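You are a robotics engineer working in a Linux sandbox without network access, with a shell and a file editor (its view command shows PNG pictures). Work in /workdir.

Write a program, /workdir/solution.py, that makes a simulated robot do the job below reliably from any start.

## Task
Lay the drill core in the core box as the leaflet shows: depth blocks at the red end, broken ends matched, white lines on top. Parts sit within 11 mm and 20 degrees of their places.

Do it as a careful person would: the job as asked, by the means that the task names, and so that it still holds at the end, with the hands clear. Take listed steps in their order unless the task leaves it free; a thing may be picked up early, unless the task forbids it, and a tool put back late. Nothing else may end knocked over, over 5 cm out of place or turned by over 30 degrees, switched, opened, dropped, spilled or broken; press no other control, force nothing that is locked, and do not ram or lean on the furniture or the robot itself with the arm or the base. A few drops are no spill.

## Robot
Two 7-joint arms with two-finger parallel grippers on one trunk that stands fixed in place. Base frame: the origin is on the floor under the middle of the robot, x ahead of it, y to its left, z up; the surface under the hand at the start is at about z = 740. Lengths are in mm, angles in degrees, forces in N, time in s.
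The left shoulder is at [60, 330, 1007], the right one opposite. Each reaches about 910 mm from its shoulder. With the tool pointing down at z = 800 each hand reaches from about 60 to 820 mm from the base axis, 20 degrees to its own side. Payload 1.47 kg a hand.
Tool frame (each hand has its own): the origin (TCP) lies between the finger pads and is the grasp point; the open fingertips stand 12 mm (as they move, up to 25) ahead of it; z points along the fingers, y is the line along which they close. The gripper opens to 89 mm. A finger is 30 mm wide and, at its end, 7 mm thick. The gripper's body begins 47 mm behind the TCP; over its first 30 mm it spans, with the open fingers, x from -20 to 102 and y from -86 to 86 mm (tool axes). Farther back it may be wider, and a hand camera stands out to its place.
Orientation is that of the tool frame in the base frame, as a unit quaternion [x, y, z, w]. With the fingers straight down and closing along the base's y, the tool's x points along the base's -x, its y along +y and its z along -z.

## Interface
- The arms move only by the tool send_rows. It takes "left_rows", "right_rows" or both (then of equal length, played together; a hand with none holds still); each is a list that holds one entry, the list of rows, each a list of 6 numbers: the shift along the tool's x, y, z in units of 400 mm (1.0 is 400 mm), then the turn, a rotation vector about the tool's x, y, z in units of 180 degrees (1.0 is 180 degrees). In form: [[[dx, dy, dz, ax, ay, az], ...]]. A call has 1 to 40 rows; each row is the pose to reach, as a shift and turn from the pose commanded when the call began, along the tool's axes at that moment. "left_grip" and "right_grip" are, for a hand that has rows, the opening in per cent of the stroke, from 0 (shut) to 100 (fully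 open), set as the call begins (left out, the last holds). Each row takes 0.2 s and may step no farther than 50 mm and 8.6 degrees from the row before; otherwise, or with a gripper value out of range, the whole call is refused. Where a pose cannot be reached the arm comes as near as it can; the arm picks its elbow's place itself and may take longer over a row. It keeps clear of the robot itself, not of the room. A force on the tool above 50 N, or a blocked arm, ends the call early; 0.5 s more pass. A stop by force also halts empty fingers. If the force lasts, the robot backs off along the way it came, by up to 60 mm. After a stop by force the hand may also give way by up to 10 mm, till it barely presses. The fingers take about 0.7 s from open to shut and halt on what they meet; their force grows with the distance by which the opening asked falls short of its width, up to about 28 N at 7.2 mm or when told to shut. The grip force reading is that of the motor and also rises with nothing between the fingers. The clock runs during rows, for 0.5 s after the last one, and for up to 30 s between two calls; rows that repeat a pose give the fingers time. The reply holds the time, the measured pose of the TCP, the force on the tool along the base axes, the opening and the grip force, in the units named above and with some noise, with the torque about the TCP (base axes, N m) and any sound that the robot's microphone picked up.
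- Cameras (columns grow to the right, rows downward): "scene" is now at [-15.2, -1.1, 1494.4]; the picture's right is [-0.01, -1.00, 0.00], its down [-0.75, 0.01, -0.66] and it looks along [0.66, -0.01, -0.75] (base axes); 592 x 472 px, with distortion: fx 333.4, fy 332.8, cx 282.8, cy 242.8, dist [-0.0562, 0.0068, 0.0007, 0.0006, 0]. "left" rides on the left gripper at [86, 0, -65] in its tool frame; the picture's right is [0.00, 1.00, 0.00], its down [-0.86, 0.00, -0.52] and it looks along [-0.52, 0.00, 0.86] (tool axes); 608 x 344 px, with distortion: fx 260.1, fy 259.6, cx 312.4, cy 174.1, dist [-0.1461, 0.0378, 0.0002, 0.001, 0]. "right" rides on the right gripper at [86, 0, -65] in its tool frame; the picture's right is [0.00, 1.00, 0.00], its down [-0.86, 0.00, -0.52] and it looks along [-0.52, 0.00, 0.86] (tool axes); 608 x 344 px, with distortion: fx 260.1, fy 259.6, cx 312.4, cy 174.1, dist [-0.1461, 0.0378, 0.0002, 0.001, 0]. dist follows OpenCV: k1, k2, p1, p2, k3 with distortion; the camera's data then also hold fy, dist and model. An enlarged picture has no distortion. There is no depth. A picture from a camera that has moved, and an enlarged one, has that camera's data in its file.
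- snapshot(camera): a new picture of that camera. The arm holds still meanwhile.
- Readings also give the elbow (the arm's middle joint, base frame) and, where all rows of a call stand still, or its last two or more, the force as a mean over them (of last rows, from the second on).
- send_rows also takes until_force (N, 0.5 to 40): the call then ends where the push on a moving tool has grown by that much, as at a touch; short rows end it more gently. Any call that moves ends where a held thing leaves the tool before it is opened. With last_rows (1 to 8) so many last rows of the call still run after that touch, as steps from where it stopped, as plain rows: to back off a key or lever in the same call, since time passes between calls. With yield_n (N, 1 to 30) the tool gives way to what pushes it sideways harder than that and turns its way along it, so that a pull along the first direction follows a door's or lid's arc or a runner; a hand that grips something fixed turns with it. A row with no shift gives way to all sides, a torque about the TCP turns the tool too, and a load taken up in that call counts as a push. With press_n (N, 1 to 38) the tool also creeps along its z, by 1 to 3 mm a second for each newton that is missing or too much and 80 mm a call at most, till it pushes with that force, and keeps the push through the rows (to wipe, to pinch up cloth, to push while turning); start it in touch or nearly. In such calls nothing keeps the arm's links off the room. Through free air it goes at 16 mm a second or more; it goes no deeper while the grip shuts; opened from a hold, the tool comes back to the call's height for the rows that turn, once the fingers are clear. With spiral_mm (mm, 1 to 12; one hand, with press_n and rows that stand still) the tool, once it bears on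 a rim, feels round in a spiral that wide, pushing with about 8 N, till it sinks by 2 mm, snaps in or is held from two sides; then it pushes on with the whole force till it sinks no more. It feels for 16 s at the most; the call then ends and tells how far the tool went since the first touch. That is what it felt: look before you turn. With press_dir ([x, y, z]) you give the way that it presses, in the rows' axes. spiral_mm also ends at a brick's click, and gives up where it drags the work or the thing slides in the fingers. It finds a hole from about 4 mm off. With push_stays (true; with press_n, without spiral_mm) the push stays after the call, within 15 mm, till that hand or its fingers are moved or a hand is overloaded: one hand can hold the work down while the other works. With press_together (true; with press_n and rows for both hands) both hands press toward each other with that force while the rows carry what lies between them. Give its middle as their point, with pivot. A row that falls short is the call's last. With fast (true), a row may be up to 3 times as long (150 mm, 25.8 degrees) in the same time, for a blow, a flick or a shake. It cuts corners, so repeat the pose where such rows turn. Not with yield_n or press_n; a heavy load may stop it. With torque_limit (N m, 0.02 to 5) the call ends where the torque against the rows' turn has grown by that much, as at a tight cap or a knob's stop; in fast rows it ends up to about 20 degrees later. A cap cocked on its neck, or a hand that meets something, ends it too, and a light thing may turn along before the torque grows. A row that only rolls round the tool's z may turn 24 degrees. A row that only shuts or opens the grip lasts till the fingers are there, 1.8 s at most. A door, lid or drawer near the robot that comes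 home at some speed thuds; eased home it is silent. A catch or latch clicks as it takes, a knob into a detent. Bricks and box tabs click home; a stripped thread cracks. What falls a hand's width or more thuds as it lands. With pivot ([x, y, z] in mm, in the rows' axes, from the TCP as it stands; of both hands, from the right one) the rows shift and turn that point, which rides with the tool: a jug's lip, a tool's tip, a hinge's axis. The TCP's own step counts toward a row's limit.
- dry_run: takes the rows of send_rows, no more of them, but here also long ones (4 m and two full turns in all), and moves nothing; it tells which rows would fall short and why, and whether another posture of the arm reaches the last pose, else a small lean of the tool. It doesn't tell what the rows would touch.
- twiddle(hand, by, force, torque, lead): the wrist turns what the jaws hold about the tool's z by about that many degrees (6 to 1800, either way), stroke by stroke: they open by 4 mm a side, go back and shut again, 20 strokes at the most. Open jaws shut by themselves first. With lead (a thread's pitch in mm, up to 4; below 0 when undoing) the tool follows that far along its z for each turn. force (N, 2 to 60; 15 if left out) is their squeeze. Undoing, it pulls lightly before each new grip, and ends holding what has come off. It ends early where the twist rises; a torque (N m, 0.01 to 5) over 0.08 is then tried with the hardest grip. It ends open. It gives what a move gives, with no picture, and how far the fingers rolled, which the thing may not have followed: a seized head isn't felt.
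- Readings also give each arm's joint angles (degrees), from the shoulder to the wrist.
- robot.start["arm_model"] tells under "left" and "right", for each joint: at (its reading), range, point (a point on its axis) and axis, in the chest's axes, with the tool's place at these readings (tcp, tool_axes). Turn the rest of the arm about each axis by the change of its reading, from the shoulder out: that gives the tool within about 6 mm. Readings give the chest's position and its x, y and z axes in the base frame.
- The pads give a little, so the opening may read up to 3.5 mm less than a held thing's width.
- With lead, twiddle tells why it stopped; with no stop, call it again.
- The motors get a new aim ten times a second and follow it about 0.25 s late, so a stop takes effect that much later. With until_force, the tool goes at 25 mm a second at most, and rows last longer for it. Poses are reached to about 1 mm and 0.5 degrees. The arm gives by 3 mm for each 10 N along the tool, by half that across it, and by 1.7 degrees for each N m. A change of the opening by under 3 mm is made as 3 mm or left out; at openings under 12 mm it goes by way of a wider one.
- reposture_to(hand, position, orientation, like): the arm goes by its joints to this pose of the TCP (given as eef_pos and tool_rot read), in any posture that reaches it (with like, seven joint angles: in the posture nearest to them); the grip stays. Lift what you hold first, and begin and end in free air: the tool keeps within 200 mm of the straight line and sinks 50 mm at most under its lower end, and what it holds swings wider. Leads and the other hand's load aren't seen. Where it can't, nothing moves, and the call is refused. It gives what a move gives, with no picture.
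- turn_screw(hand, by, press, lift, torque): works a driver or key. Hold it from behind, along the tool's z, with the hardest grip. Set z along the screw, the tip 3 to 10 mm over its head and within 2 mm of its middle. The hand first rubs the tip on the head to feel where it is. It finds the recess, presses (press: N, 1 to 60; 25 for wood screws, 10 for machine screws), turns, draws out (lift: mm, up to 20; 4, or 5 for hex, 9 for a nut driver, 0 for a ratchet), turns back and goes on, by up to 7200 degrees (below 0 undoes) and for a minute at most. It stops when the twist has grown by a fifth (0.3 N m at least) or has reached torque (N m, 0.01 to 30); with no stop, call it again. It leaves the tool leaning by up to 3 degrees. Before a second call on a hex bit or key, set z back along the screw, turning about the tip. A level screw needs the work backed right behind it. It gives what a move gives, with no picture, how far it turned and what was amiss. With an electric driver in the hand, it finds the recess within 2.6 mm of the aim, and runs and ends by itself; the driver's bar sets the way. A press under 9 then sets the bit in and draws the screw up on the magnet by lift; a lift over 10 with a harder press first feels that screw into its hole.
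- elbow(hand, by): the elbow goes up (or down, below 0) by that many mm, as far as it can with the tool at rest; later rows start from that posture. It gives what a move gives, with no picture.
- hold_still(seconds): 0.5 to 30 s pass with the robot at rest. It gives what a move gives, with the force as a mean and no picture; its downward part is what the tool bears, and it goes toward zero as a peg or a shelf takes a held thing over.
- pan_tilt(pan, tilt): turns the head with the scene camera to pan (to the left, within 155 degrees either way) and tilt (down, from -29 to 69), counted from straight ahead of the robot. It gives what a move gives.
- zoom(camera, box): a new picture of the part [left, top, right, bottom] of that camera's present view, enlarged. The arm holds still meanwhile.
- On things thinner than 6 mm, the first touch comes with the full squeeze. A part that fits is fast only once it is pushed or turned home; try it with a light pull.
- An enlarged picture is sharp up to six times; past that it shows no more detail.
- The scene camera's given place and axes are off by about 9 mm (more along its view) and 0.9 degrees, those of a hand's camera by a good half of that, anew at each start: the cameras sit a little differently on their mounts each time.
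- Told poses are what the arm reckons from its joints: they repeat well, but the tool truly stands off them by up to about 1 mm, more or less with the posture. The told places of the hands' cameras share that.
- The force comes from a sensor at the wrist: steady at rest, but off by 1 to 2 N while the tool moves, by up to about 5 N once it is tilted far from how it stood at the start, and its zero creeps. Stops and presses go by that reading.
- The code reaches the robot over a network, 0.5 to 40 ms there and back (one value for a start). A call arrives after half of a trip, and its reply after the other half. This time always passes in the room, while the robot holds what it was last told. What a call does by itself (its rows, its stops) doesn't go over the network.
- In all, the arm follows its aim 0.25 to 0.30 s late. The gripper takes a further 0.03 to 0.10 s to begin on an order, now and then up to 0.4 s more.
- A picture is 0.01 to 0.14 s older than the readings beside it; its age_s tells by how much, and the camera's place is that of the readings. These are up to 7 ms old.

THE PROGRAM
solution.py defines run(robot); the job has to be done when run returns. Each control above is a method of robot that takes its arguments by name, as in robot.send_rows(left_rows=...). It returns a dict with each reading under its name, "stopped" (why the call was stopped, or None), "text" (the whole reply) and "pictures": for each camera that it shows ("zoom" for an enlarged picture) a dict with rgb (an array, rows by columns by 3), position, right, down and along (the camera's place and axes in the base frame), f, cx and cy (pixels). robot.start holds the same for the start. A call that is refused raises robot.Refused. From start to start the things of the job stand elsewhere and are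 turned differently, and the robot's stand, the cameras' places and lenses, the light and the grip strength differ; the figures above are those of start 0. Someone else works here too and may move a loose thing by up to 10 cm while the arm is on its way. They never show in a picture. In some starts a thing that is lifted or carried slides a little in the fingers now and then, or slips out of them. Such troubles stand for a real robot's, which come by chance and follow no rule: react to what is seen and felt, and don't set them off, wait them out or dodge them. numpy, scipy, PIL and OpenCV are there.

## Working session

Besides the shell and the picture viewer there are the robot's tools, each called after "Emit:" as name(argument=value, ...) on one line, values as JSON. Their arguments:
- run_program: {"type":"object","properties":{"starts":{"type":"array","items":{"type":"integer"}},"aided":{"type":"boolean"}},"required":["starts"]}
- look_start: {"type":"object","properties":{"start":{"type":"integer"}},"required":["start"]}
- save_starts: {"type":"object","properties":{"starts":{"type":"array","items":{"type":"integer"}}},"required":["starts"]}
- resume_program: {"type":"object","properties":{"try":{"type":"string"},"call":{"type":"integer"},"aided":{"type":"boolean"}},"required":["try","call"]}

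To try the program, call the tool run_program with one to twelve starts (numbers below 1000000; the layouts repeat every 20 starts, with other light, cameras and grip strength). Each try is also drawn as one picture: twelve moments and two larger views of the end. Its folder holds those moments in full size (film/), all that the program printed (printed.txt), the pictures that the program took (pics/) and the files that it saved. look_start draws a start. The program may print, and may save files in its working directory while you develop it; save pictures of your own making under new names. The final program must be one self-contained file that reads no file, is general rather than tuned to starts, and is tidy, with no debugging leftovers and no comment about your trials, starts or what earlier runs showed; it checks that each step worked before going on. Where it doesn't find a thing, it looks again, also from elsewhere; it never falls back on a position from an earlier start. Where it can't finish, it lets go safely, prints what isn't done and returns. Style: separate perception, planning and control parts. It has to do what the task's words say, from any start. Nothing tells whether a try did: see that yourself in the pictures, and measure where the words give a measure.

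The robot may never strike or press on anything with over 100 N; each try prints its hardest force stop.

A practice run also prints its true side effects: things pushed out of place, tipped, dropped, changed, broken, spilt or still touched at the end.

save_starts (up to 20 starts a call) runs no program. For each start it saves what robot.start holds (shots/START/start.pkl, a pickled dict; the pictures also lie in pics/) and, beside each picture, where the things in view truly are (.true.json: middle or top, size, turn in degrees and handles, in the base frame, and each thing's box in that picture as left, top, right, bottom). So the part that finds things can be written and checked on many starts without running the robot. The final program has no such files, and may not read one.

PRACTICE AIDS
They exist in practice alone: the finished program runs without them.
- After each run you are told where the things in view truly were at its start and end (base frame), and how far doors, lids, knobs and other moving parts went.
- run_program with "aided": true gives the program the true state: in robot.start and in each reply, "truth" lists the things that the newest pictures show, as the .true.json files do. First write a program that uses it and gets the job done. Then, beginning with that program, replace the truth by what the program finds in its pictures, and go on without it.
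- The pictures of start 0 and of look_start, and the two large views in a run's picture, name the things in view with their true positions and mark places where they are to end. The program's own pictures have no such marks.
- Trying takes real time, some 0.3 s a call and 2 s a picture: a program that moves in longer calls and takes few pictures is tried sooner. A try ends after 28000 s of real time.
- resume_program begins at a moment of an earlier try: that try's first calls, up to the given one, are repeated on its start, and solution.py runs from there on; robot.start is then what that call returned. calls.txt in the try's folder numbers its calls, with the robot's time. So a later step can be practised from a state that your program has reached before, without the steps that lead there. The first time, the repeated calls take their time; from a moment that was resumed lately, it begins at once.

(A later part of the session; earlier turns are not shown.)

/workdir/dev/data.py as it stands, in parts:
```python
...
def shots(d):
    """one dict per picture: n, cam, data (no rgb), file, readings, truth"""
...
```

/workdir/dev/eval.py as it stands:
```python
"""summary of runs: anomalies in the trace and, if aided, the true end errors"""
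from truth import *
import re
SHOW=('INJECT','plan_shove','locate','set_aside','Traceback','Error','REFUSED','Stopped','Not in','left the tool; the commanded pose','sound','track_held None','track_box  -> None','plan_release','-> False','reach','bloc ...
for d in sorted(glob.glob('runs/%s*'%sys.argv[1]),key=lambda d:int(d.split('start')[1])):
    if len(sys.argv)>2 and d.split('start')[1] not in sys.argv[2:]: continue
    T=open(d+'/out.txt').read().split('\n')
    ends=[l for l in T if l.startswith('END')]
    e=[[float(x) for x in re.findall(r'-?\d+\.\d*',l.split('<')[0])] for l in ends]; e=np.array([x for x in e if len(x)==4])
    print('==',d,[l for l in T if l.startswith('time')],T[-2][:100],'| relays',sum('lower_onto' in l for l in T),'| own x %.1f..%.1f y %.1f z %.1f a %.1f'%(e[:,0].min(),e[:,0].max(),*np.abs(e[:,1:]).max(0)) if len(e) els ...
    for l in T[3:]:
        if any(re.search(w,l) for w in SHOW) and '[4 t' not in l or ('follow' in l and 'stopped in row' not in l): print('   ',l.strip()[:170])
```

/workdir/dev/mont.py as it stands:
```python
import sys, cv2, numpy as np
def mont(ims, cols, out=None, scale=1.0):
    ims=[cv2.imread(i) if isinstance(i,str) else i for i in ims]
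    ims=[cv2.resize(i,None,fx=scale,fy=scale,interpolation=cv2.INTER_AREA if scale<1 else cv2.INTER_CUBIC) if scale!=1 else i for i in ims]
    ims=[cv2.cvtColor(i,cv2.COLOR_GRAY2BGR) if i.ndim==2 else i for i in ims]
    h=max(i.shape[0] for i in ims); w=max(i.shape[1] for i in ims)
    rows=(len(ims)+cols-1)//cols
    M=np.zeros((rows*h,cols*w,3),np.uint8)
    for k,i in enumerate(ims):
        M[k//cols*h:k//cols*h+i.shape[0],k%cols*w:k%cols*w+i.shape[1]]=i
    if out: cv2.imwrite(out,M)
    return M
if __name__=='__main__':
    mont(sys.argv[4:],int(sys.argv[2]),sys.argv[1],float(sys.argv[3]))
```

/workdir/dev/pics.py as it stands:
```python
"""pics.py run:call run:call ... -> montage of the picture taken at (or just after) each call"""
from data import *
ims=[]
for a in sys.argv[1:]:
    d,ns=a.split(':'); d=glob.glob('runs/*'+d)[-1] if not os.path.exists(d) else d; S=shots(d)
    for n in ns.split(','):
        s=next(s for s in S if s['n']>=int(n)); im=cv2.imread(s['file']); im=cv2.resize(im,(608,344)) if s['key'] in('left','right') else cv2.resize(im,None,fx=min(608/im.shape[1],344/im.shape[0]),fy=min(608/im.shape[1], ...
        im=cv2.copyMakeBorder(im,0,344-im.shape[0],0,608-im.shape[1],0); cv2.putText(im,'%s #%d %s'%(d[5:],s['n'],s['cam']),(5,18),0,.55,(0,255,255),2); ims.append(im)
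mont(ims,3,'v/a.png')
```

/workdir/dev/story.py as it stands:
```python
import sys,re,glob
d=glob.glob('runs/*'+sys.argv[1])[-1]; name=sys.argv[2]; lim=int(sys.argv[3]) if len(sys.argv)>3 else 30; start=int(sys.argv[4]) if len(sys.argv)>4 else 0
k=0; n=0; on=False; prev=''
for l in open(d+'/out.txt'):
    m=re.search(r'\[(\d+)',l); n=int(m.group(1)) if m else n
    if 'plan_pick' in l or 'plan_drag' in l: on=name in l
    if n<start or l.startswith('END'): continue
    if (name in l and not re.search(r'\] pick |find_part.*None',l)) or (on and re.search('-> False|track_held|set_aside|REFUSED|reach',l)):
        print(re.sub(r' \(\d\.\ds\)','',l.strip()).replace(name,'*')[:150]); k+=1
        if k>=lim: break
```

Emit:
run_program(starts=[50,51,52,53,54,55,56,57,58,59,60,62], aided=true)

```text
start 50: the program ran to its end; ended at 536 s after 276 calls; force stops 0; side effects: none; picture: runs/021_start50/film.png
truly, at the start (base frame, mm): core box middle [584.0, -14.0, 765.0], turned -86.0 degrees; yellow depth block middle [808.0, 291.0, 763.0], turned -86.0 degrees; core piece middle [494.0, -423.0, 764.0], turned -79.0 degrees; core piece middle [478.0, 379.0, 764.0], turned 114.0 degrees; core piece middle [538.0, -287.0, 764.0], turned -79.0 degrees; core piece middle [590.0, 301.0, 764.0], turned -66.0 degrees; blue depth block middle [665.0, -341.0, 763.0], turned -52.0 degrees; core piece middle [400.0, -306.0, 764.0], turned 101.0 degrees; core piece middle [527.0, 270.0, 764.0], turned -66.0 degrees; core piece middle [562.0, -407.0, 764.0], turned -79.0 degrees; core piece middle [657.0, 321.0, 764.0], turned 114.0 degrees; white depth block middle [742.0, 297.0, 763.0], turned -96.0 degrees; core piece middle [607.0, 435.0, 764.0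], turned -66.0 degrees; core piece middle [470.0, -300.0, 764.0], turned -79.0 degrees; core piece middle [542.0, 408.0, 764.0], turned 114.0 degrees; core piece middle [424.0, -428.0, 764.0], turned -79.0 degrees
truly, at the end (base frame, mm): core box middle [584.0, -14.0, 765.0], turned -86.0 degrees; yellow depth block middle [634.0, 143.0, 775.0], turned -85.0 degrees; core piece middle [638.0, 96.0, 770.0], turned -85.0 degrees; core piece middle [644.0, 25.0, 770.0], turned -86.0 degrees; core piece middle [650.0, -60.0, 770.0], turned -86.0 degrees; core piece middle [655.0, -129.0, 770.0], turned -85.0 degrees; blue depth block middle [571.0, 139.0, 775.0], turned -86.0 degrees; core piece middle [577.0, 81.0, 770.0], turned -86.0 degrees; core piece middle [582.0, 18.0, 770.0], turned -86.0 degrees; core piece middle [588.0, -61.0, 770.0], turned -85.0 degrees; core piece middle [594.0, -140.0, 770.0], turned -86.0 degrees; white depth block middle [511.0, 134.0, 775.0], turned -85.0 degrees; core piece middle [515.0, 85.0, 770.0], turned -85.0 degrees; core piece middle [521.0, 9.0, 770.0], turned -86.0 degrees; core piece middle [526.0, -57.0, 770.0], turned -86.0 degrees; core piece middle [531.0, -130.0, 770.0], turned -86.0 degrees
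The core is laid.

start 51: the program ran to its end; ended at 609 s after 310 calls; force stops 0; side effects: none; picture: runs/021_start51/film.png
truly, at the start (base frame, mm): core box middle [620.0, 0.0, 765.0], turned -90.0 degrees; yellow depth block middle [813.0, 278.0, 763.0], turned -75.0 degrees; core piece middle [562.0, -404.0, 764.0], turned -79.0 degrees; core piece middle [423.0, 378.0, 764.0], turned 113.0 degrees; core piece middle [607.0, -269.0, 764.0], turned -79.0 degrees; core piece middle [534.0, 298.0, 764.0], turned -67.0 degrees; blue depth block middle [873.0, -249.0, 763.0], turned -90.0 degrees; core piece middle [468.0, -287.0, 764.0], turned 101.0 degrees; core piece middle [470.0, 268.0, 764.0], turned -67.0 degrees; core piece middle [630.0, -389.0, 764.0], turned -79.0 degrees; core piece middle [601.0, 318.0, 764.0], turned 113.0 degrees; white depth block middle [685.0, 270.0, 763.0], turned -105.0 degrees; core piece middle [553.0, 432.0, 764.0], turned -67.0 degrees; core piece middle [538.0, -282.0, 764.0], turned -79.0 degrees; core piece middle [488.0, 406.0, 764.0], turned 113.0 degrees; core piece middle [492.0, -410.0, 764.0], turned -79.0 degrees
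truly, at the end (base frame, mm): core box middle [620.0, 0.0, 765.0], turned -90.0 degrees; yellow depth block middle [683.0, 153.0, 775.0], turned -90.0 degrees; core piece middle [682.0, 105.0, 770.0], turned -90.0 degrees; core piece middle [682.0, 33.0, 770.0], turned -90.0 degrees; core piece middle [682.0, -52.0, 770.0], turned -90.0 degrees; core piece middle [681.0, -119.0, 770.0], turned -90.0 degrees; blue depth block middle [621.0, 151.0, 775.0], turned -90.0 degrees; core piece middle [620.0, 93.0, 770.0], turned -90.0 degrees; core piece middle [619.0, 30.0, 770.0], turned -90.0 degrees; core piece middle [620.0, -49.0, 770.0], turned -90.0 degrees; core piece middle [620.0, -126.0, 770.0], turned -89.0 degrees; white depth block middle [558.0, 152.0, 775.0], turned -90.0 degrees; core piece middle [558.0, 102.0, 770.0], turned -90.0 degrees; core piece middle [559.0, 27.0, 770.0], turned -90.0 degrees; core piece middle [558.0, -39.0, 770.0], turned -91.0 degrees; core piece middle [558.0, -113.0, 770.0], turned -90.0 degrees
The core is laid.

start 52: the program ran to its end; ended at 641 s after 326 calls; force stops 0; side effects: none; picture: runs/021_start52/film.png
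truly, at the start (base frame, mm): core box middle [614.0, 11.0, 765.0], turned -85.0 degrees; yellow depth block middle [821.0, 244.0, 763.0], turned -67.0 degrees; core piece middle [588.0, -415.0, 764.0], turned -90.0 degrees; core piece middle [472.0, 403.0, 764.0], turned 102.0 degrees; core piece middle [660.0, -291.0, 764.0], turned -90.0 degrees; core piece middle [565.0, 305.0, 764.0], turned -78.0 degrees; blue depth block middle [750.0, -296.0, 763.0], turned -72.0 degrees; core piece middle [520.0, -282.0, 764.0], turned 90.0 degrees; core piece middle [498.0, 287.0, 764.0], turned -78.0 degrees; core piece middle [658.0, -413.0, 764.0], turned -90.0 degrees; core piece middle [636.0, 311.0, 764.0], turned 102.0 degrees; white depth block middle [718.0, 281.0, 763.0], turned -107.0 degrees; core piece middle [609.0, 432.0, 764.0], turned -78.0 degrees; core piece middle [590.0, -290.0, 764.0], turned -90.0 degrees; core piece middle [540.0, 419.0, 764.0], turned 102.0 degrees; core piece middle [519.0, -406.0, 764.0], turned -90.0 degrees
truly, at the end (base frame, mm): core box middle [614.0, 11.0, 765.0], turned -85.0 degrees; yellow depth block middle [663.0, 167.0, 775.0], turned -85.0 degrees; core piece middle [667.0, 117.0, 770.0], turned -84.0 degrees; core piece middle [673.0, 47.0, 770.0], turned -85.0 degrees; core piece middle [681.0, -38.0, 770.0], turned -85.0 degrees; core piece middle [687.0, -103.0, 770.0], turned -85.0 degrees; blue depth block middle [600.0, 162.0, 775.0], turned -85.0 degrees; core piece middle [606.0, 104.0, 770.0], turned -84.0 degrees; core piece middle [612.0, 40.0, 770.0], turned -85.0 degrees; core piece middle [619.0, -39.0, 770.0], turned -85.0 degrees; core piece middle [626.0, -116.0, 770.0], turned -86.0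 degrees; white depth block middle [539.0, 155.0, 775.0], turned -85.0 degrees; core piece middle [543.0, 105.0, 770.0], turned -85.0 degrees; core piece middle [550.0, 31.0, 770.0], turned -85.0 degrees; core piece middle [556.0, -36.0, 770.0], turned -85.0 degrees; core piece middle [563.0, -108.0, 770.0], turned -86.0 degrees
The core is laid.

start 53: the program ran to its end; ended at 849 s after 394 calls; force stops 0; side effects: none; picture: runs/021_start53/film.png
truly, at the start (base frame, mm): core box middle [634.0, -10.0, 765.0], turned -93.0 degrees; yellow depth block middle [794.0, 282.0, 763.0], turned -56.0 degrees; core piece middle [483.0, -426.0, 764.0], turned -115.0 degrees; core piece middle [453.0, 399.0, 764.0], turned 102.0 degrees; core piece middle [599.0, -342.0, 764.0], turned -115.0 degrees; core piece middle [545.0, 300.0, 764.0], turned -78.0 degrees; blue depth block middle [698.0, -341.0, 763.0], turned -72.0 degrees; core piece middle [475.0, -277.0, 764.0], turned 65.0 degrees; core piece middle [477.0, 282.0, 764.0], turned -78.0 degrees; core piece middle [548.0, -453.0, 764.0], turned -115.0 degrees; core piece middle [616.0, 305.0, 764.0], turned 102.0 degrees; white depth block middle [758.0, 358.0, 763.0], turned -109.0 degrees; core piece middle [590.0, 427.0, 764.0], turned -78.0 degrees; core piece middle [536.0, -313.0, 764.0], turned -115.0 degrees; core piece middle [521.0, 414.0, 764.0], turned 102.0 degrees; core piece middle [423.0, -390.0, 764.0], turned -115.0 degrees
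truly, at the end (base frame, mm): core box middle [635.0, -10.0, 765.0], turned -93.0 degrees; yellow depth block middle [705.0, 138.0, 775.0], turned -93.0 degrees; core piece middle [702.0, 90.0, 770.0], turned -93.0 degrees; core piece middle [697.0, 21.0, 770.0], turned -93.0 degrees; core piece middle [693.0, -65.0, 770.0], turned -93.0 degrees; core piece middle [691.0, -133.0, 770.0], turned -92.0 degrees; blue depth block middle [643.0, 143.0, 775.0], turned -93.0 degrees; core piece middle [640.0, 84.0, 770.0], turned -93.0 degrees; core piece middle [636.0, 21.0, 770.0], turned -94.0 degrees; core piece middle [631.0, -59.0, 770.0], turned -94.0 degrees; core piece middle [627.0, -135.0, 770.0], turned -93.0 degrees; white depth block middle [581.0, 145.0, 775.0], turned -93.0 degrees; core piece middle [578.0, 95.0, 770.0], turned -93.0 degrees; core piece middle [574.0, 21.0, 770.0], turned -93.0 degrees; core piece middle [571.0, -45.0, 770.0], turned -93.0 degrees; core piece middle [567.0, -120.0, 770.0], turned -93.0 degrees
The core is laid.

start 54: the program ran to its end; ended at 686 s after 345 calls; force stops 0; side effects: none; picture: runs/021_start54/film.png
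truly, at the start (base frame, mm): core box middle [635.0, 2.0, 765.0], turned -88.0 degrees; yellow depth block middle [831.0, 268.0, 763.0], turned -76.0 degrees; core piece middle [507.0, -418.0, 764.0], turned -102.0 degrees; core piece middle [544.0, 423.0, 764.0], turned 85.0 degrees; core piece middle [602.0, -311.0, 764.0], turned -102.0 degrees; core piece middle [605.0, 302.0, 764.0], turned -95.0 degrees; blue depth block middle [843.0, -230.0, 763.0], turned -108.0 degrees; core piece middle [467.0, -273.0, 764.0], turned 78.0 degrees; core piece middle [535.0, 304.0, 764.0], turned -95.0 degrees; core piece middle [576.0, -430.0, 764.0], turned -102.0 degrees; core piece middle [674.0, 287.0, 764.0], turned 85.0 degrees; white depth block middle [852.0, 332.0, 763.0], turned -71.0 degrees; core piece middle [684.0, 411.0, 764.0], turned -95.0 degrees; core piece middle [534.0, -295.0, 764.0], turned -102.0 degrees; core piece middle [614.0, 418.0, 764.0], turned 85.0 degrees; core piece middle [440.0, -394.0, 764.0], turned -102.0 degrees
truly, at the end (base frame, mm): core box middle [635.0, 2.0, 765.0], turned -88.0 degrees; yellow depth block middle [692.0, 154.0, 775.0], turned -88.0 degrees; core piece middle [694.0, 105.0, 770.0], turned -88.0 degrees; core piece middle [696.0, 35.0, 770.0], turned -88.0 degrees; core piece middle [698.0, -50.0, 770.0], turned -88.0 degrees; core piece middle [700.0, -115.0, 770.0], turned -88.0 degrees; blue depth block middle [630.0, 153.0, 775.0], turned -88.0 degrees; core piece middle [632.0, 95.0, 770.0], turned -88.0 degrees; core piece middle [633.0, 31.0, 770.0], turned -88.0 degrees; core piece middle [637.0, -48.0, 770.0], turned -88.0 degrees; core piece middle [639.0, -125.0, 770.0], turned -88.0 degrees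; white depth block middle [568.0, 151.0, 775.0], turned -88.0 degrees; core piece middle [570.0, 102.0, 770.0], turned -88.0 degrees; core piece middle [573.0, 28.0, 770.0], turned -88.0 degrees; core piece middle [575.0, -39.0, 770.0], turned -88.0 degrees; core piece middle [577.0, -113.0, 770.0], turned -88.0 degrees
The core is laid.

start 55: the program ran to its end; ended at 770 s after 386 calls; force stops 0; side effects: none; picture: runs/021_start55/film.png
truly, at the start (base frame, mm): core box middle [612.0, -1.0, 765.0], turned -88.0 degrees; yellow depth block middle [742.0, 236.0, 763.0], turned -91.0 degrees; core piece middle [496.0, -415.0, 764.0], turned -119.0 degrees; core piece middle [479.0, 382.0, 764.0], turned 113.0 degrees; core piece middle [617.0, -341.0, 764.0], turned -119.0 degrees; core piece middle [588.0, 301.0, 764.0], turned -67.0 degrees; blue depth block middle [762.0, -269.0, 763.0], turned -122.0 degrees; core piece middle [499.0, -266.0, 764.0], turned 61.0 degrees; core piece middle [524.0, 271.0, 764.0], turned -67.0 degrees; core piece middle [558.0, -447.0, 764.0], turned -119.0 degrees; core piece middle [656.0, 319.0, 764.0], turned 113.0 degrees; white depth block middle [793.0, 352.0, 763.0], turned -90.0 degrees; core piece middle [608.0, 434.0, 764.0], turned -67.0 degrees; core piece middle [557.0, -306.0, 764.0], turned -119.0 degrees; core piece middle [543.0, 409.0, 764.0], turned 113.0 degrees; core piece middle [439.0, -374.0, 764.0], turned -119.0 degrees
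truly, at the end (base frame, mm): core box middle [612.0, -1.0, 765.0], turned -88.0 degrees; yellow depth block middle [668.0, 152.0, 775.0], turned -88.0 degrees; core piece middle [671.0, 104.0, 770.0], turned -88.0 degrees; core piece middle [672.0, 33.0, 770.0], turned -88.0 degrees; core piece middle [676.0, -51.0, 770.0], turned -89.0 degrees; core piece middle [679.0, -118.0, 770.0], turned -88.0 degrees; blue depth block middle [607.0, 151.0, 775.0], turned -88.0 degrees; core piece middle [609.0, 93.0, 770.0], turned -88.0 degrees; core piece middle [610.0, 30.0, 770.0], turned -88.0 degrees; core piece middle [614.0, -50.0, 770.0], turned -87.0 degrees; core piece middle [616.0, -127.0, 770.0], turned -88.0 degrees; white depth block middle [544.0, 149.0, 775.0], turned -88.0 degrees; core piece middle [547.0, 99.0, 770.0], turned -88.0 degrees; core piece middle [549.0, 25.0, 770.0], turned -88.0 degrees; core piece middle [552.0, -41.0, 770.0], turned -88.0 degrees; core piece middle [555.0, -114.0, 770.0], turned -89.0 degrees
The core is laid.

start 56: the program ran to its end; ended at 572 s after 297 calls; force stops 0; side effects: none; picture: runs/021_start56/film.png
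truly, at the start (base frame, mm): core box middle [620.0, 0.0, 765.0], turned -90.0 degrees; yellow depth block middle [701.0, 222.0, 763.0], turned -79.0 degrees; core piece middle [522.0, -386.0, 764.0], turned -91.0 degrees; core piece middle [479.0, 389.0, 764.0], turned 94.0 degrees; core piece middle [593.0, -262.0, 764.0], turned -91.0 degrees; core piece middle [557.0, 278.0, 764.0], turned -86.0 degrees; blue depth block middle [659.0, -354.0, 763.0], turned -88.0 degrees; core piece middle [453.0, -252.0, 764.0], turned 89.0 degrees; core piece middle [487.0, 270.0, 764.0], turned -86.0 degrees; core piece middle [592.0, -384.0, 764.0], turned -91.0 degrees; core piece middle [627.0, 274.0, 764.0], turned 94.0 degrees; white depth block middle [814.0, 279.0, 763.0], turned -51.0 degrees; core piece middle [618.0, 398.0, 764.0], turned -86.0 degrees; core piece middle [523.0, -261.0, 764.0], turned -91.0 degrees; core piece middle [548.0, 395.0, 764.0], turned 94.0 degrees; core piece middle [452.0, -377.0, 764.0], turned -91.0 degrees
truly, at the end (base frame, mm): core box middle [620.0, 0.0, 765.0], turned -90.0 degrees; yellow depth block middle [682.0, 150.0, 775.0], turned -90.0 degrees; core piece middle [682.0, 101.0, 770.0], turned -90.0 degrees; core piece middle [681.0, 31.0, 770.0], turned -90.0 degrees; core piece middle [682.0, -54.0, 770.0], turned -90.0 degrees; core piece middle [682.0, -119.0, 770.0], turned -90.0 degrees; blue depth block middle [621.0, 153.0, 775.0], turned -90.0 degrees; core piece middle [620.0, 93.0, 770.0], turned -89.0 degrees; core piece middle [620.0, 30.0, 770.0], turned -90.0 degrees; core piece middle [619.0, -49.0, 770.0], turned -91.0 degrees; core piece middle [620.0, -126.0, 770.0], turned -90.0 degrees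; white depth block middle [558.0, 153.0, 775.0], turned -90.0 degrees; core piece middle [559.0, 103.0, 770.0], turned -90.0 degrees; core piece middle [558.0, 29.0, 770.0], turned -90.0 degrees; core piece middle [559.0, -39.0, 770.0], turned -90.0 degrees; core piece middle [558.0, -112.0, 770.0], turned -91.0 degrees
The core is laid.

start 57: the program ran to its end; ended at 2204 s after 790 calls; force stops 0; side effects: none; picture: runs/021_start57/film.png
truly, at the start (base frame, mm): core box middle [605.0, -8.0, 765.0], turned -89.0 degrees; yellow depth block middle [836.0, 269.0, 763.0], turned -88.0 degrees; core piece middle [538.0, -419.0, 764.0], turned -90.0 degrees; core piece middle [468.0, 403.0, 764.0], turned 88.0 degrees; core piece middle [607.0, -294.0, 764.0], turned -90.0 degrees; core piece middle [534.0, 284.0, 764.0], turned -92.0 degrees; blue depth block middle [791.0, -296.0, 763.0], turned -102.0 degrees; core piece middle [467.0, -287.0, 764.0], turned 90.0 degrees; core piece middle [464.0, 284.0, 764.0], turned -92.0 degrees; core piece middle [608.0, -416.0, 764.0], turned -90.0 degrees; core piece middle [604.0, 273.0, 764.0], turned 88.0 degrees; white depth block middle [781.0, 330.0, 763.0], turned -73.0 degrees; core piece middle [608.0, 397.0, 764.0], turned -92.0 degrees; core piece middle [537.0, -294.0, 764.0], turned -90.0 degrees; core piece middle [538.0, 401.0, 764.0], turned 88.0 degrees; core piece middle [468.0, -411.0, 764.0], turned -90.0 degrees
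truly, at the end (base frame, mm): core box middle [605.0, -8.0, 765.0], turned -89.0 degrees; yellow depth block middle [836.0, 269.0, 763.0], turned -88.0 degrees; core piece middle [666.0, 96.0, 770.0], turned -89.0 degrees; core piece middle [667.0, 26.0, 770.0], turned -89.0 degrees; core piece middle [668.0, -59.0, 770.0], turned -89.0 degrees; core piece middle [669.0, -125.0, 770.0], turned -89.0 degrees; blue depth block middle [603.0, 144.0, 775.0], turned -89.0 degrees; core piece middle [603.0, 85.0, 770.0], turned -89.0 degrees; core piece middle [604.0, 22.0, 770.0], turned -89.0 degrees; core piece middle [605.0, -57.0, 770.0], turned -89.0 degrees; core piece middle [606.0, -134.0, 770.0], turned -90.0 degrees; white depth block middle [542.0, 142.0, 775.0], turned -89.0 degrees; core piece middle [543.0, 92.0, 770.0], turned -89.0 degrees; core piece middle [542.0, 18.0, 770.0], turned -89.0 degrees; core piece middle [543.0, -49.0, 770.0], turned -89.0 degrees; core piece middle [544.0, -123.0, 770.0], turned -89.0 degrees
Not in place: yellow block

start 58: the program ran to its end; ended at 594 s after 310 calls; force stops 0; side effects: none; picture: runs/021_start58/film.png
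truly, at the start (base frame, mm): core box middle [665.0, 16.0, 765.0], turned -92.0 degrees; yellow depth block middle [750.0, 241.0, 763.0], turned -85.0 degrees; core piece middle [578.0, -399.0, 764.0], turned -82.0 degrees; core piece middle [538.0, 427.0, 764.0], turned 83.0 degrees; core piece middle [630.0, -267.0, 764.0], turned -82.0 degrees; core piece middle [594.0, 303.0, 764.0], turned -97.0 degrees; blue depth block middle [721.0, -269.0, 763.0], turned -65.0 degrees; core piece middle [490.0, -278.0, 764.0], turned 98.0 degrees; core piece middle [524.0, 308.0, 764.0], turned -97.0 degrees; core piece middle [647.0, -387.0, 764.0], turned -82.0 degrees; core piece middle [662.0, 286.0, 764.0], turned 83.0 degrees; white depth block middle [768.0, 315.0, 763.0], turned -114.0 degrees; core piece middle [677.0, 410.0, 764.0], turned -97.0 degrees; core piece middle [561.0, -275.0, 764.0], turned -82.0 degrees; core piece middle [607.0, 419.0, 764.0], turned 83.0 degrees; core piece middle [507.0, -401.0, 764.0], turned -82.0 degrees
truly, at the end (base frame, mm): core box middle [665.0, 16.0, 765.0], turned -92.0 degrees; yellow depth block middle [733.0, 166.0, 775.0], turned -92.0 degrees; core piece middle [732.0, 117.0, 770.0], turned -92.0 degrees; core piece middle [728.0, 47.0, 770.0], turned -92.0 degrees; core piece middle [725.0, -39.0, 770.0], turned -92.0 degrees; core piece middle [724.0, -104.0, 770.0], turned -93.0 degrees; blue depth block middle [671.0, 168.0, 775.0], turned -93.0 degrees; core piece middle [669.0, 110.0, 770.0], turned -93.0 degrees; core piece middle [666.0, 47.0, 770.0], turned -92.0 degrees; core piece middle [663.0, -32.0, 770.0], turned -92.0 degrees; core piece middle [660.0, -110.0, 770.0], turned -92.0 degrees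; white depth block middle [610.0, 171.0, 775.0], turned -92.0 degrees; core piece middle [608.0, 122.0, 770.0], turned -92.0 degrees; core piece middle [604.0, 47.0, 770.0], turned -93.0 degrees; core piece middle [602.0, -20.0, 770.0], turned -92.0 degrees; core piece middle [599.0, -93.0, 770.0], turned -93.0 degrees
The core is laid.

start 59: the program ran to its end; ended at 574 s after 296 calls; force stops 0; side effects: none; picture: runs/021_start59/film.png
truly, at the start (base frame, mm): core box middle [620.0, 0.0, 765.0], turned -90.0 degrees; yellow depth block middle [691.0, 226.0, 763.0], turned -69.0 degrees; core piece middle [519.0, -413.0, 764.0], turned -103.0 degrees; core piece middle [451.0, 413.0, 764.0], turned 78.0 degrees; core piece middle [616.0, -309.0, 764.0], turned -103.0 degrees; core piece middle [496.0, 285.0, 764.0], turned -102.0 degrees; blue depth block middle [801.0, -282.0, 763.0], turned -64.0 degrees; core piece middle [482.0, -268.0, 764.0], turned 77.0 degrees; core piece middle [426.0, 296.0, 764.0], turned -102.0 degrees; core piece middle [588.0, -427.0, 764.0], turned -103.0 degrees; core piece middle [562.0, 262.0, 764.0], turned 78.0 degrees; white depth block middle [765.0, 390.0, 763.0], turned -83.0 degrees; core piece middle [588.0, 383.0, 764.0], turned -102.0 degrees; core piece middle [548.0, -292.0, 764.0], turned -103.0 degrees; core piece middle [520.0, 399.0, 764.0], turned 78.0 degrees; core piece middle [453.0, -389.0, 764.0], turned -103.0 degrees
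truly, at the end (base frame, mm): core box middle [620.0, 0.0, 765.0], turned -90.0 degrees; yellow depth block middle [683.0, 152.0, 775.0], turned -90.0 degrees; core piece middle [683.0, 104.0, 770.0], turned -90.0 degrees; core piece middle [682.0, 33.0, 770.0], turned -90.0 degrees; core piece middle [682.0, -52.0, 770.0], turned -89.0 degrees; core piece middle [682.0, -119.0, 770.0], turned -90.0 degrees; blue depth block middle [621.0, 152.0, 775.0], turned -90.0 degrees; core piece middle [620.0, 94.0, 770.0], turned -90.0 degrees; core piece middle [620.0, 30.0, 770.0], turned -90.0 degrees; core piece middle [619.0, -49.0, 770.0], turned -90.0 degrees; core piece middle [620.0, -126.0, 770.0], turned -90.0 degrees; white depth block middle [558.0, 152.0, 775.0], turned -90.0 degrees; core piece middle [559.0, 103.0, 770.0], turned -90.0 degrees; core piece middle [558.0, 29.0, 770.0], turned -91.0 degrees; core piece middle [558.0, -39.0, 770.0], turned -90.0 degrees; core piece middle [558.0, -113.0, 770.0], turned -90.0 degrees
The core is laid.

start 60: the program ran to its end; ended at 602 s after 311 calls; force stops 0; side effects: none; picture: runs/021_start60/film.png
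truly, at the start (base frame, mm): core box middle [618.0, -37.0, 765.0], turned -103.0 degrees; yellow depth block middle [767.0, 300.0, 763.0], turned -76.0 degrees; core piece middle [569.0, -442.0, 764.0], turned -89.0 degrees; core piece middle [539.0, 428.0, 764.0], turned 86.0 degrees; core piece middle [636.0, -317.0, 764.0], turned -89.0 degrees; core piece middle [600.0, 306.0, 764.0], turned -94.0 degrees; blue depth block middle [758.0, -298.0, 763.0], turned -75.0 degrees; core piece middle [496.0, -311.0, 764.0], turned 91.0 degrees; core piece middle [530.0, 308.0, 764.0], turned -94.0 degrees; core piece middle [639.0, -438.0, 764.0], turned -89.0 degrees; core piece middle [669.0, 292.0, 764.0], turned 86.0 degrees; white depth block middle [777.0, 376.0, 763.0], turned -122.0 degrees; core piece middle [679.0, 416.0, 764.0], turned -94.0 degrees; core piece middle [566.0, -317.0, 764.0], turned -89.0 degrees; core piece middle [609.0, 423.0, 764.0], turned 86.0 degrees; core piece middle [499.0, -436.0, 764.0], turned -89.0 degrees
truly, at the end (base frame, mm): core box middle [618.0, -37.0, 765.0], turned -103.0 degrees; yellow depth block middle [713.0, 98.0, 775.0], turned -103.0 degrees; core piece middle [702.0, 51.0, 770.0], turned -103.0 degrees; core piece middle [686.0, -17.0, 770.0], turned -103.0 degrees; core piece middle [667.0, -102.0, 770.0], turned -103.0 degrees; core piece middle [652.0, -167.0, 770.0], turned -102.0 degrees; blue depth block middle [652.0, 111.0, 775.0], turned -103.0 degrees; core piece middle [638.0, 54.0, 770.0], turned -103.0 degrees; core piece middle [625.0, -7.0, 770.0], turned -103.0 degrees; core piece middle [607.0, -85.0, 770.0], turned -103.0 degrees; core piece middle [590.0, -159.0, 770.0], turned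 -103.0 degrees; white depth block middle [592.0, 126.0, 775.0], turned -103.0 degrees; core piece middle [581.0, 78.0, 770.0], turned -103.0 degrees; core piece middle [564.0, 5.0, 770.0], turned -103.0 degrees; core piece middle [550.0, -60.0, 770.0], turned -103.0 degrees; core piece middle [533.0, -132.0, 770.0], turned -102.0 degrees
The core is laid.

start 62: the program ran to its end; ended at 563 s after 296 calls; force stops 0; side effects: none; picture: runs/021_start62/film.png
truly, at the start (base frame, mm): core box middle [586.0, 8.0, 765.0], turned -88.0 degrees; yellow depth block middle [805.0, 235.0, 763.0], turned -78.0 degrees; core piece middle [482.0, -417.0, 764.0], turned -112.0 degrees; core piece middle [510.0, 402.0, 764.0], turned 93.0 degrees; core piece middle [594.0, -328.0, 764.0], turned -112.0 degrees; core piece middle [586.0, 289.0, 764.0], turned -87.0 degrees; blue depth block middle [784.0, -289.0, 763.0], turned -92.0 degrees; core piece middle [468.0, -268.0, 764.0], turned 68.0 degrees; core piece middle [516.0, 283.0, 764.0], turned -87.0 degrees; core piece middle [548.0, -441.0, 764.0], turned -112.0 degrees; core piece middle [657.0, 284.0, 764.0], turned 93.0 degrees; white depth block middle [744.0, 389.0, 763.0], turned -91.0 degrees; core piece middle [650.0, 408.0, 764.0], turned -87.0 degrees; core piece middle [530.0, -301.0, 764.0], turned -112.0 degrees; core piece middle [580.0, 406.0, 764.0], turned 93.0 degrees; core piece middle [421.0, -383.0, 764.0], turned -112.0 degrees
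truly, at the end (base frame, mm): core box middle [586.0, 8.0, 765.0], turned -88.0 degrees; yellow depth block middle [643.0, 161.0, 775.0], turned -88.0 degrees; core piece middle [645.0, 113.0, 770.0], turned -87.0 degrees; core piece middle [648.0, 43.0, 770.0], turned -87.0 degrees; core piece middle [650.0, -43.0, 770.0], turned -88.0 degrees; core piece middle [652.0, -110.0, 770.0], turned -88.0 degrees; blue depth block middle [582.0, 160.0, 775.0], turned -88.0 degrees; core piece middle [583.0, 101.0, 770.0], turned -89.0 degrees; core piece middle [586.0, 38.0, 770.0], turned -88.0 degrees; core piece middle [588.0, -41.0, 770.0], turned -88.0 degrees; core piece middle [590.0, -118.0, 770.0], turned -88.0 degrees; white depth block middle [521.0, 157.0, 775.0], turned -88.0 degrees; core piece middle [521.0, 108.0, 770.0], turned -88.0 degrees; core piece middle [523.0, 34.0, 770.0], turned -88.0 degrees; core piece middle [526.0, -32.0, 770.0], turned -88.0 degrees; core piece middle [528.0, -106.0, 770.0], turned -88.0 degrees
The core is laid.
```

```bash
cd /workdir && python dev/eval.py 021 50 51 52 53 54 55 56 58 59 60 62 | cut -c1-190; echo; head -30 runs/021_start57/out.txt | cut -c1-170; python dev/story.py 021_start57 "yellow block" 40 | cut -c1-170
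```

```text
== runs/021_start50 ['time 536.1 calls 276 cpu 58'] The core is laid. | relays 1 | own x -4.1..0.2 y 1.0 z 0.3 a 0.6
== runs/021_start51 ['time 609.4 calls 310 cpu 60'] The core is laid. | relays 1 | own x -3.0..2.4 y 3.1 z 0.3 a 1.2
    [173] stopped in row 4 (left hand): the held thing left the tool; the commanded pose is now the measured one
    [173 t359] set_aside
    [174 t360] locate grey-tan piece [527.  176.4 833.7] left
== runs/021_start52 ['time 640.8 calls 326 cpu 92'] The core is laid. | relays 3 | own x -1.7..1.3 y 1.7 z 0.4 a 0.9
    [197] stopped in row 11 (right hand): the held thing left the tool; the commanded pose is now the measured one
    [197 t405] set_aside
    [198 t406] locate tan-green piece [622.7 -69.8 837. ] right
== runs/021_start53 ['time 848.7 calls 394 cpu 139'] The core is laid. | relays 5 | own x -3.2..0.3 y 1.1 z 0.4 a 1.1
    [123] stopped in row 8 (right hand): the held thing left the tool; the commanded pose is now the measured one
    [123 t260] set_aside
    [124 t261] locate cream-brown piece [597.2 -92.6 832.9] right
    [275 t565] locate white block [ 841.3 -228.9  764.5] right
    [353] stopped in row 6 (right hand): the held thing left the tool; the commanded pose is now the measured one
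    [353 t761] set_aside
    [354 t762] locate green-black piece [ 506.9 -235.9  834.4] right
== runs/021_start54 ['time 685.6 calls 345 cpu 60'] The core is laid. | relays 5 | own x -2.0..0.6 y 1.0 z 0.4 a 0.7
== runs/021_start55 ['time 770.0 calls 386 cpu 103'] The core is laid. | relays 3 | own x -3.7..0.6 y 1.8 z 0.4 a 0.7
    [104] stopped in row 5 (left hand): the held thing left the tool; the commanded pose is now the measured one
    [104 t217] set_aside
    [105 t218] locate cream-brown piece [589.4 294.8 829.1] left
    -> False
    [134 t270] locate cream-brown piece [400.3   1.2 757.6] right
    [138] right hand out of reach, approached as far as the arm can: row 11 (row 11: the arm would meet the other arm; short by 5.0 mm and 3.0 degrees)
    [138] follow right short by [-13.    9.1  -8. ] 10.4deg: None
    [147] stopped in row 19 (right hand): the held thing left the tool; the commanded pose is now the measured one
    [147 t303] set_aside
    [148 t305] locate cream-brown piece [376.5  22.8 816.4] right
    [153] right hand out of reach, approached as far as the arm can: row 10 (row 10: the arm would meet the other arm; short by 9.0 mm and 6.0 degrees)
    [153] follow right short by [-23.5  15.  -14.7] 18.5deg: None
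    [155] right hand out of reach, approached as far as the arm can: row 2 (row 2: the arm would meet the other arm; short by 0.0 mm and 6.0 degrees)
    [155] follow right short by [ 114.7 -691.9   34.4] 75.3deg: None
    [156] right hand out of reach, approached as far as the arm can: row 1 (row 1: the arm would meet the other arm; short by 10.0 mm and 0.0 degrees)
    [156] follow right short by [ 0.1  0.  40.1] 0.0deg: None
    [181] stopped in row 11 (right hand): the held thing left the tool; the commanded pose is now the measured one
    [181 t373] set_aside
    [182 t374] locate cream-brown piece [ 668.5 -119.2  836.7] right
    [197] plan_release cream-brown piece right -> T(0 right [ 47.2  -0.  -15.3] w35/57 a0 <[400.    0.  757.4] y47 t0>) (0.0s)
    [301] stopped in row 6 (left hand): the held thing left the tool; the commanded pose is now the measured one
    [301 t596] set_aside
    [302 t596] locate white block [682.2 251.6 831.4] left
== runs/021_start56 ['time 571.5 calls 297 cpu 61'] The core is laid. | relays 1 | own x -2.2..1.3 y 0.9 z 0.3 a 0.7
    [58] stopped in row 6 (right hand): the held thing left the tool; the commanded pose is now the measured one
    [58 t133] set_aside
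    [59 t134] locate brown-tan piece [ 522.9 -382.9  832.4] right
== runs/021_start58 ['time 593.5 calls 310 cpu 87'] The core is laid. | relays 3 | own x -2.5..-0.1 y 1.1 z 0.4 a 0.5
== runs/021_start59 ['time 574.3 calls 296 cpu 87'] The core is laid. | relays 2 | own x -3.2..-0.2 y 1.4 z 0.4 a 0.7
== runs/021_start60 ['time 601.6 calls 311 cpu 72'] The core is laid. | relays 2 | own x -3.6..1.9 y 0.8 z 0.4 a 0.9
    [87] stopped in row 6 (right hand): the held thing left the tool; the commanded pose is now the measured one
    [87 t189] set_aside
    [88 t190] locate red-cream piece [ 635.6 -312.6  831.8] right
== runs/021_start62 ['time 563.3 calls 296 cpu 76'] The core is laid. | relays 2 | own x -3.7..0.1 y 1.0 z 0.4 a 1.2

[1] reposture left True [  39.7  -13.6  -13.8  120.2   -3.5   72.9 -152.7] -> [ -1.8  -0.6  -9.2 115.6  -0.3  65.  -10.6]
[3] reposture right True [  81.3  -28.3  -48.8  122.2  -21.3   78.1 -139.3] -> [ -6.1  -0.5  -5.  115.4   0.1  65.1 -11. ]
[4 t11] find_fixtures 
  [6] find_box  -> <[587.4 -12.6 740. ] y-89 t0> (0.3s)
  [6] find_leaflet  -> <[767.1 105.3 740. ] y-4 t0> (0.1s)
  [6] find_rack  -> <[514.5 338.6 740. ] y88 t0> (0.1s)
  [6] find_rack  -> <[ 517.3 -360.3  740. ] y90 t0> (0.1s)
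[6 t12] calibrate left
  [14] calibrate_hand <[587.4 -12.6 740. ] y-89 t0> -> <[606.5  -9.5 739.9] y-90 t0> (0.3s)
[19 t36] calibrate right
  [27] calibrate_hand <[606.5  -9.5 740. ] y-90 t0> -> <[604.9  -8.5 739.7] y-89 t0> (0.1s)
[34] find_box  -> <[588.3 -12.8 740. ] y-89 t0> (0.4s)
[35] find_leaflet  -> <[780.2  84.4 740. ] y-3 t0> (0.1s)
[35] refine_leaflet  -> <[780.6  72.3 740. ] y-4 t0> (0.4s)
[35] find_rack  -> <[529.5 339.4 740. ] y88 t0> (0.1s)
[35] find_rack  -> <[ 532.7 -354.   740. ] y90 t0> (0.1s)
[35] find_part brown-tan piece -> F(<[ 537.9 -415.2  765. ] y-90 t0> 0.86 219) (1.2s)
[35] find_part tan-red piece -> F(<[468.8 404.5 764.3] y88 t0> 0.86 219) (1.1s)
[35] find_part red-cream piece -> F(<[ 607.  -291.4  764.7] y-90 t0> 0.93 224) (1.1s)
[35] find_part cream-brown piece -> F(<[534.4 277.8 764.6] y-92 t0> 0.88 242) (1.2s)
[35] find_part brown-grey piece -> F(<[ 466.9 -292.3  765.2] y90 t1> 0.89 223) (1.1s)
[35] find_part grey-tan piece -> F(<[464.5 280.6 764.7] y-92 t1> 0.88 224) (1.1s)
[35] find_part tan-green piece -> F(<[ 607.8 -415.2  764.7] y-90 t0> 0.90 242) (1.1s)
[35] find_part green-red piece -> F(<[604.5 275.6 764.3] y88 t0> 0.88 224) (1.0s)
[35] find_part red-grey piece -> F(<[609.  399.8 764.1] y-92 t0> 0.87 242) (1.1s)
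[35] find_part grey-cream piece -> F(<[ 537.  -291.7  765. ] y-90 t0> 0.94 224) (0.9s)
[35] find_part cream-green piece -> F(<[538.9 401.8 764.6] y88 t0> 0.88 192) (1.2s)
[35] find_part green-black piece -> F(<[ 467.5 -416.1  764.7] y-90 t1> 0.79 259) (4.1s)
[35] find_part blue block -> F(<[ 791.5 -296.3  763. ] y-101 t1> 0.91 136) (0.4s)
[35] find_part white block -> F(<[783.  328.6 763.3] y-74 t0> 0.77 136) (8.1s)
[35] find_part * -> F(<[807.7 269.3 787.1] y81 t173> 0.56 116)
[35] plan_pick * -> T(80 left [-89.2 -30.   -0. ] w24/46 a0 <[400.   0. 758.] y1 t90>)
[37] track_lying * -> None
[37 t94] locate * [807.7 269.3 787.1] left
[43] find_part * -> F(<[834.8 269.9 767. ] y-98 t76> 0.73 48)
[43] plan_pick * -> None
[43] plan_shove * -> None
[43 t103] locate * [834.8 269.9 767. ]
[50] find_part * -> F(<[790.1 255.3 801.1] y98 t104> 0.72 78)
[52] find_part * -> F(<[ 565.7 -152.7  793.8] y-5 t77> 0.70 38)
[56] find_part * -> F(<[835.3 270.3 767.1] y-96 t72> 0.66 63)
[56] plan_pick * -> None
[56] plan_shove * -> None
[56 t136] locate * [835.3 270.3 767.1]
[62] find_part * -> F(<[796.5  -7.4 798.9] y171 t83> 0.74 53)
[64] find_part * -> F(<[ 503.9 -396.8  810.5] y-164 t136> 0.59 78)
[65] find_part * -> F(<[790.2 255.4 801. ] y98 t104> 0.72 78)
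[78] find_part * -> F(<[861.  254.1 752.1] y-23 t90> 0.58 32)
[352] plan_pick * -> None
[352] plan_shove * -> None
[352 t697] locate * [861.  254.1 752.1]
[353] find_part * -> F(<[641.6 100.7 795. ] y-177 t113> 0.66 77)
[356] find_part * -> F(<[789.5 255.1 801.8] y98 t102> 0.73 78)
[358] find_part * -> F(<[544.1 -66.1 811.9] y-91 t34> 0.74 37)
[362] find_part * -> F(<[622.5  89.9 808.3] y-179 t126> 0.66 58)
[362] plan_pick * -> T(74 right [45.8 50.  -0. ] w36/58 a0 <[400.   0. 752.] y46 t90>)
[364] track_lying * -> None
[364 t738] locate * [622.5  89.9 808.3] right
[374] find_part * -> F(<[627.6  98.  808.8] y-176 t115> 0.64 78)
[377] find_part * -> F(<[789.2 255.  801.9] y98 t103> 0.73 78)
[379] find_part * -> F(<[560.9 -55.8 798.9] y121 t61> 0.65 37)
[390] find_part * -> F(<[637.8  55.2 798. ] y-180 t126> 0.57 115)
[390] plan_pick * -> T(54 right [45.8 40.  -0. ] w36/58 a0 <[400.   0. 752.] y46 t90>)
[394] track_lying * -> None
[394 t834] locate * [637.8  55.2 798. ] right
[402] find_part * -> F(<[634.1  99.4 802.3] y-176 t115> 0.64 78)
[405] find_part * -> F(<[791.9 255.9 799.4] y98 t105> 0.73 78)
[407] find_part * -> F(<[556.2 -28.5 812.9] y23 t87> 0.63 41)
[430] find_part * -> F(<[572.7   6.6 776.3] y-179 t157> 0.62 104) (10.3s)
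[430] plan_pick * -> None
```

```bash
cd /workdir && python dev/pics.py 021_start57:6,16,18,35,37,41,43,50,56 && python - <<'EOF'
import sys; sys.path.insert(0,'dev')
from data import *
for s in shots('runs/021_start57')[:16]: print(s['n'],s['cam'],s['key'],s['file'])
EOF
```

```text
6 scene scene runs/021_start57/pics/008_scene.png
8 left left runs/021_start57/pics/011_left.png
10 left left runs/021_start57/pics/013_left.png
12 left left runs/021_start57/pics/016_left.png
14 left left runs/021_start57/pics/018_left.png
16 left left runs/021_start57/pics/020_left.png
18 left left runs/021_start57/pics/023_left.png
21 right right runs/021_start57/pics/027_right.png
23 right right runs/021_start57/pics/029_right.png
25 right right runs/021_start57/pics/032_right.png
27 right right runs/021_start57/pics/034_right.png
29 right right runs/021_start57/pics/036_right.png
31 right right runs/021_start57/pics/039_right.png
34 scene scene runs/021_start57/pics/042_scene.png
35 scene zoom runs/021_start57/pics/043_zoom.png
37 left left runs/021_start57/pics/046_left.png
```

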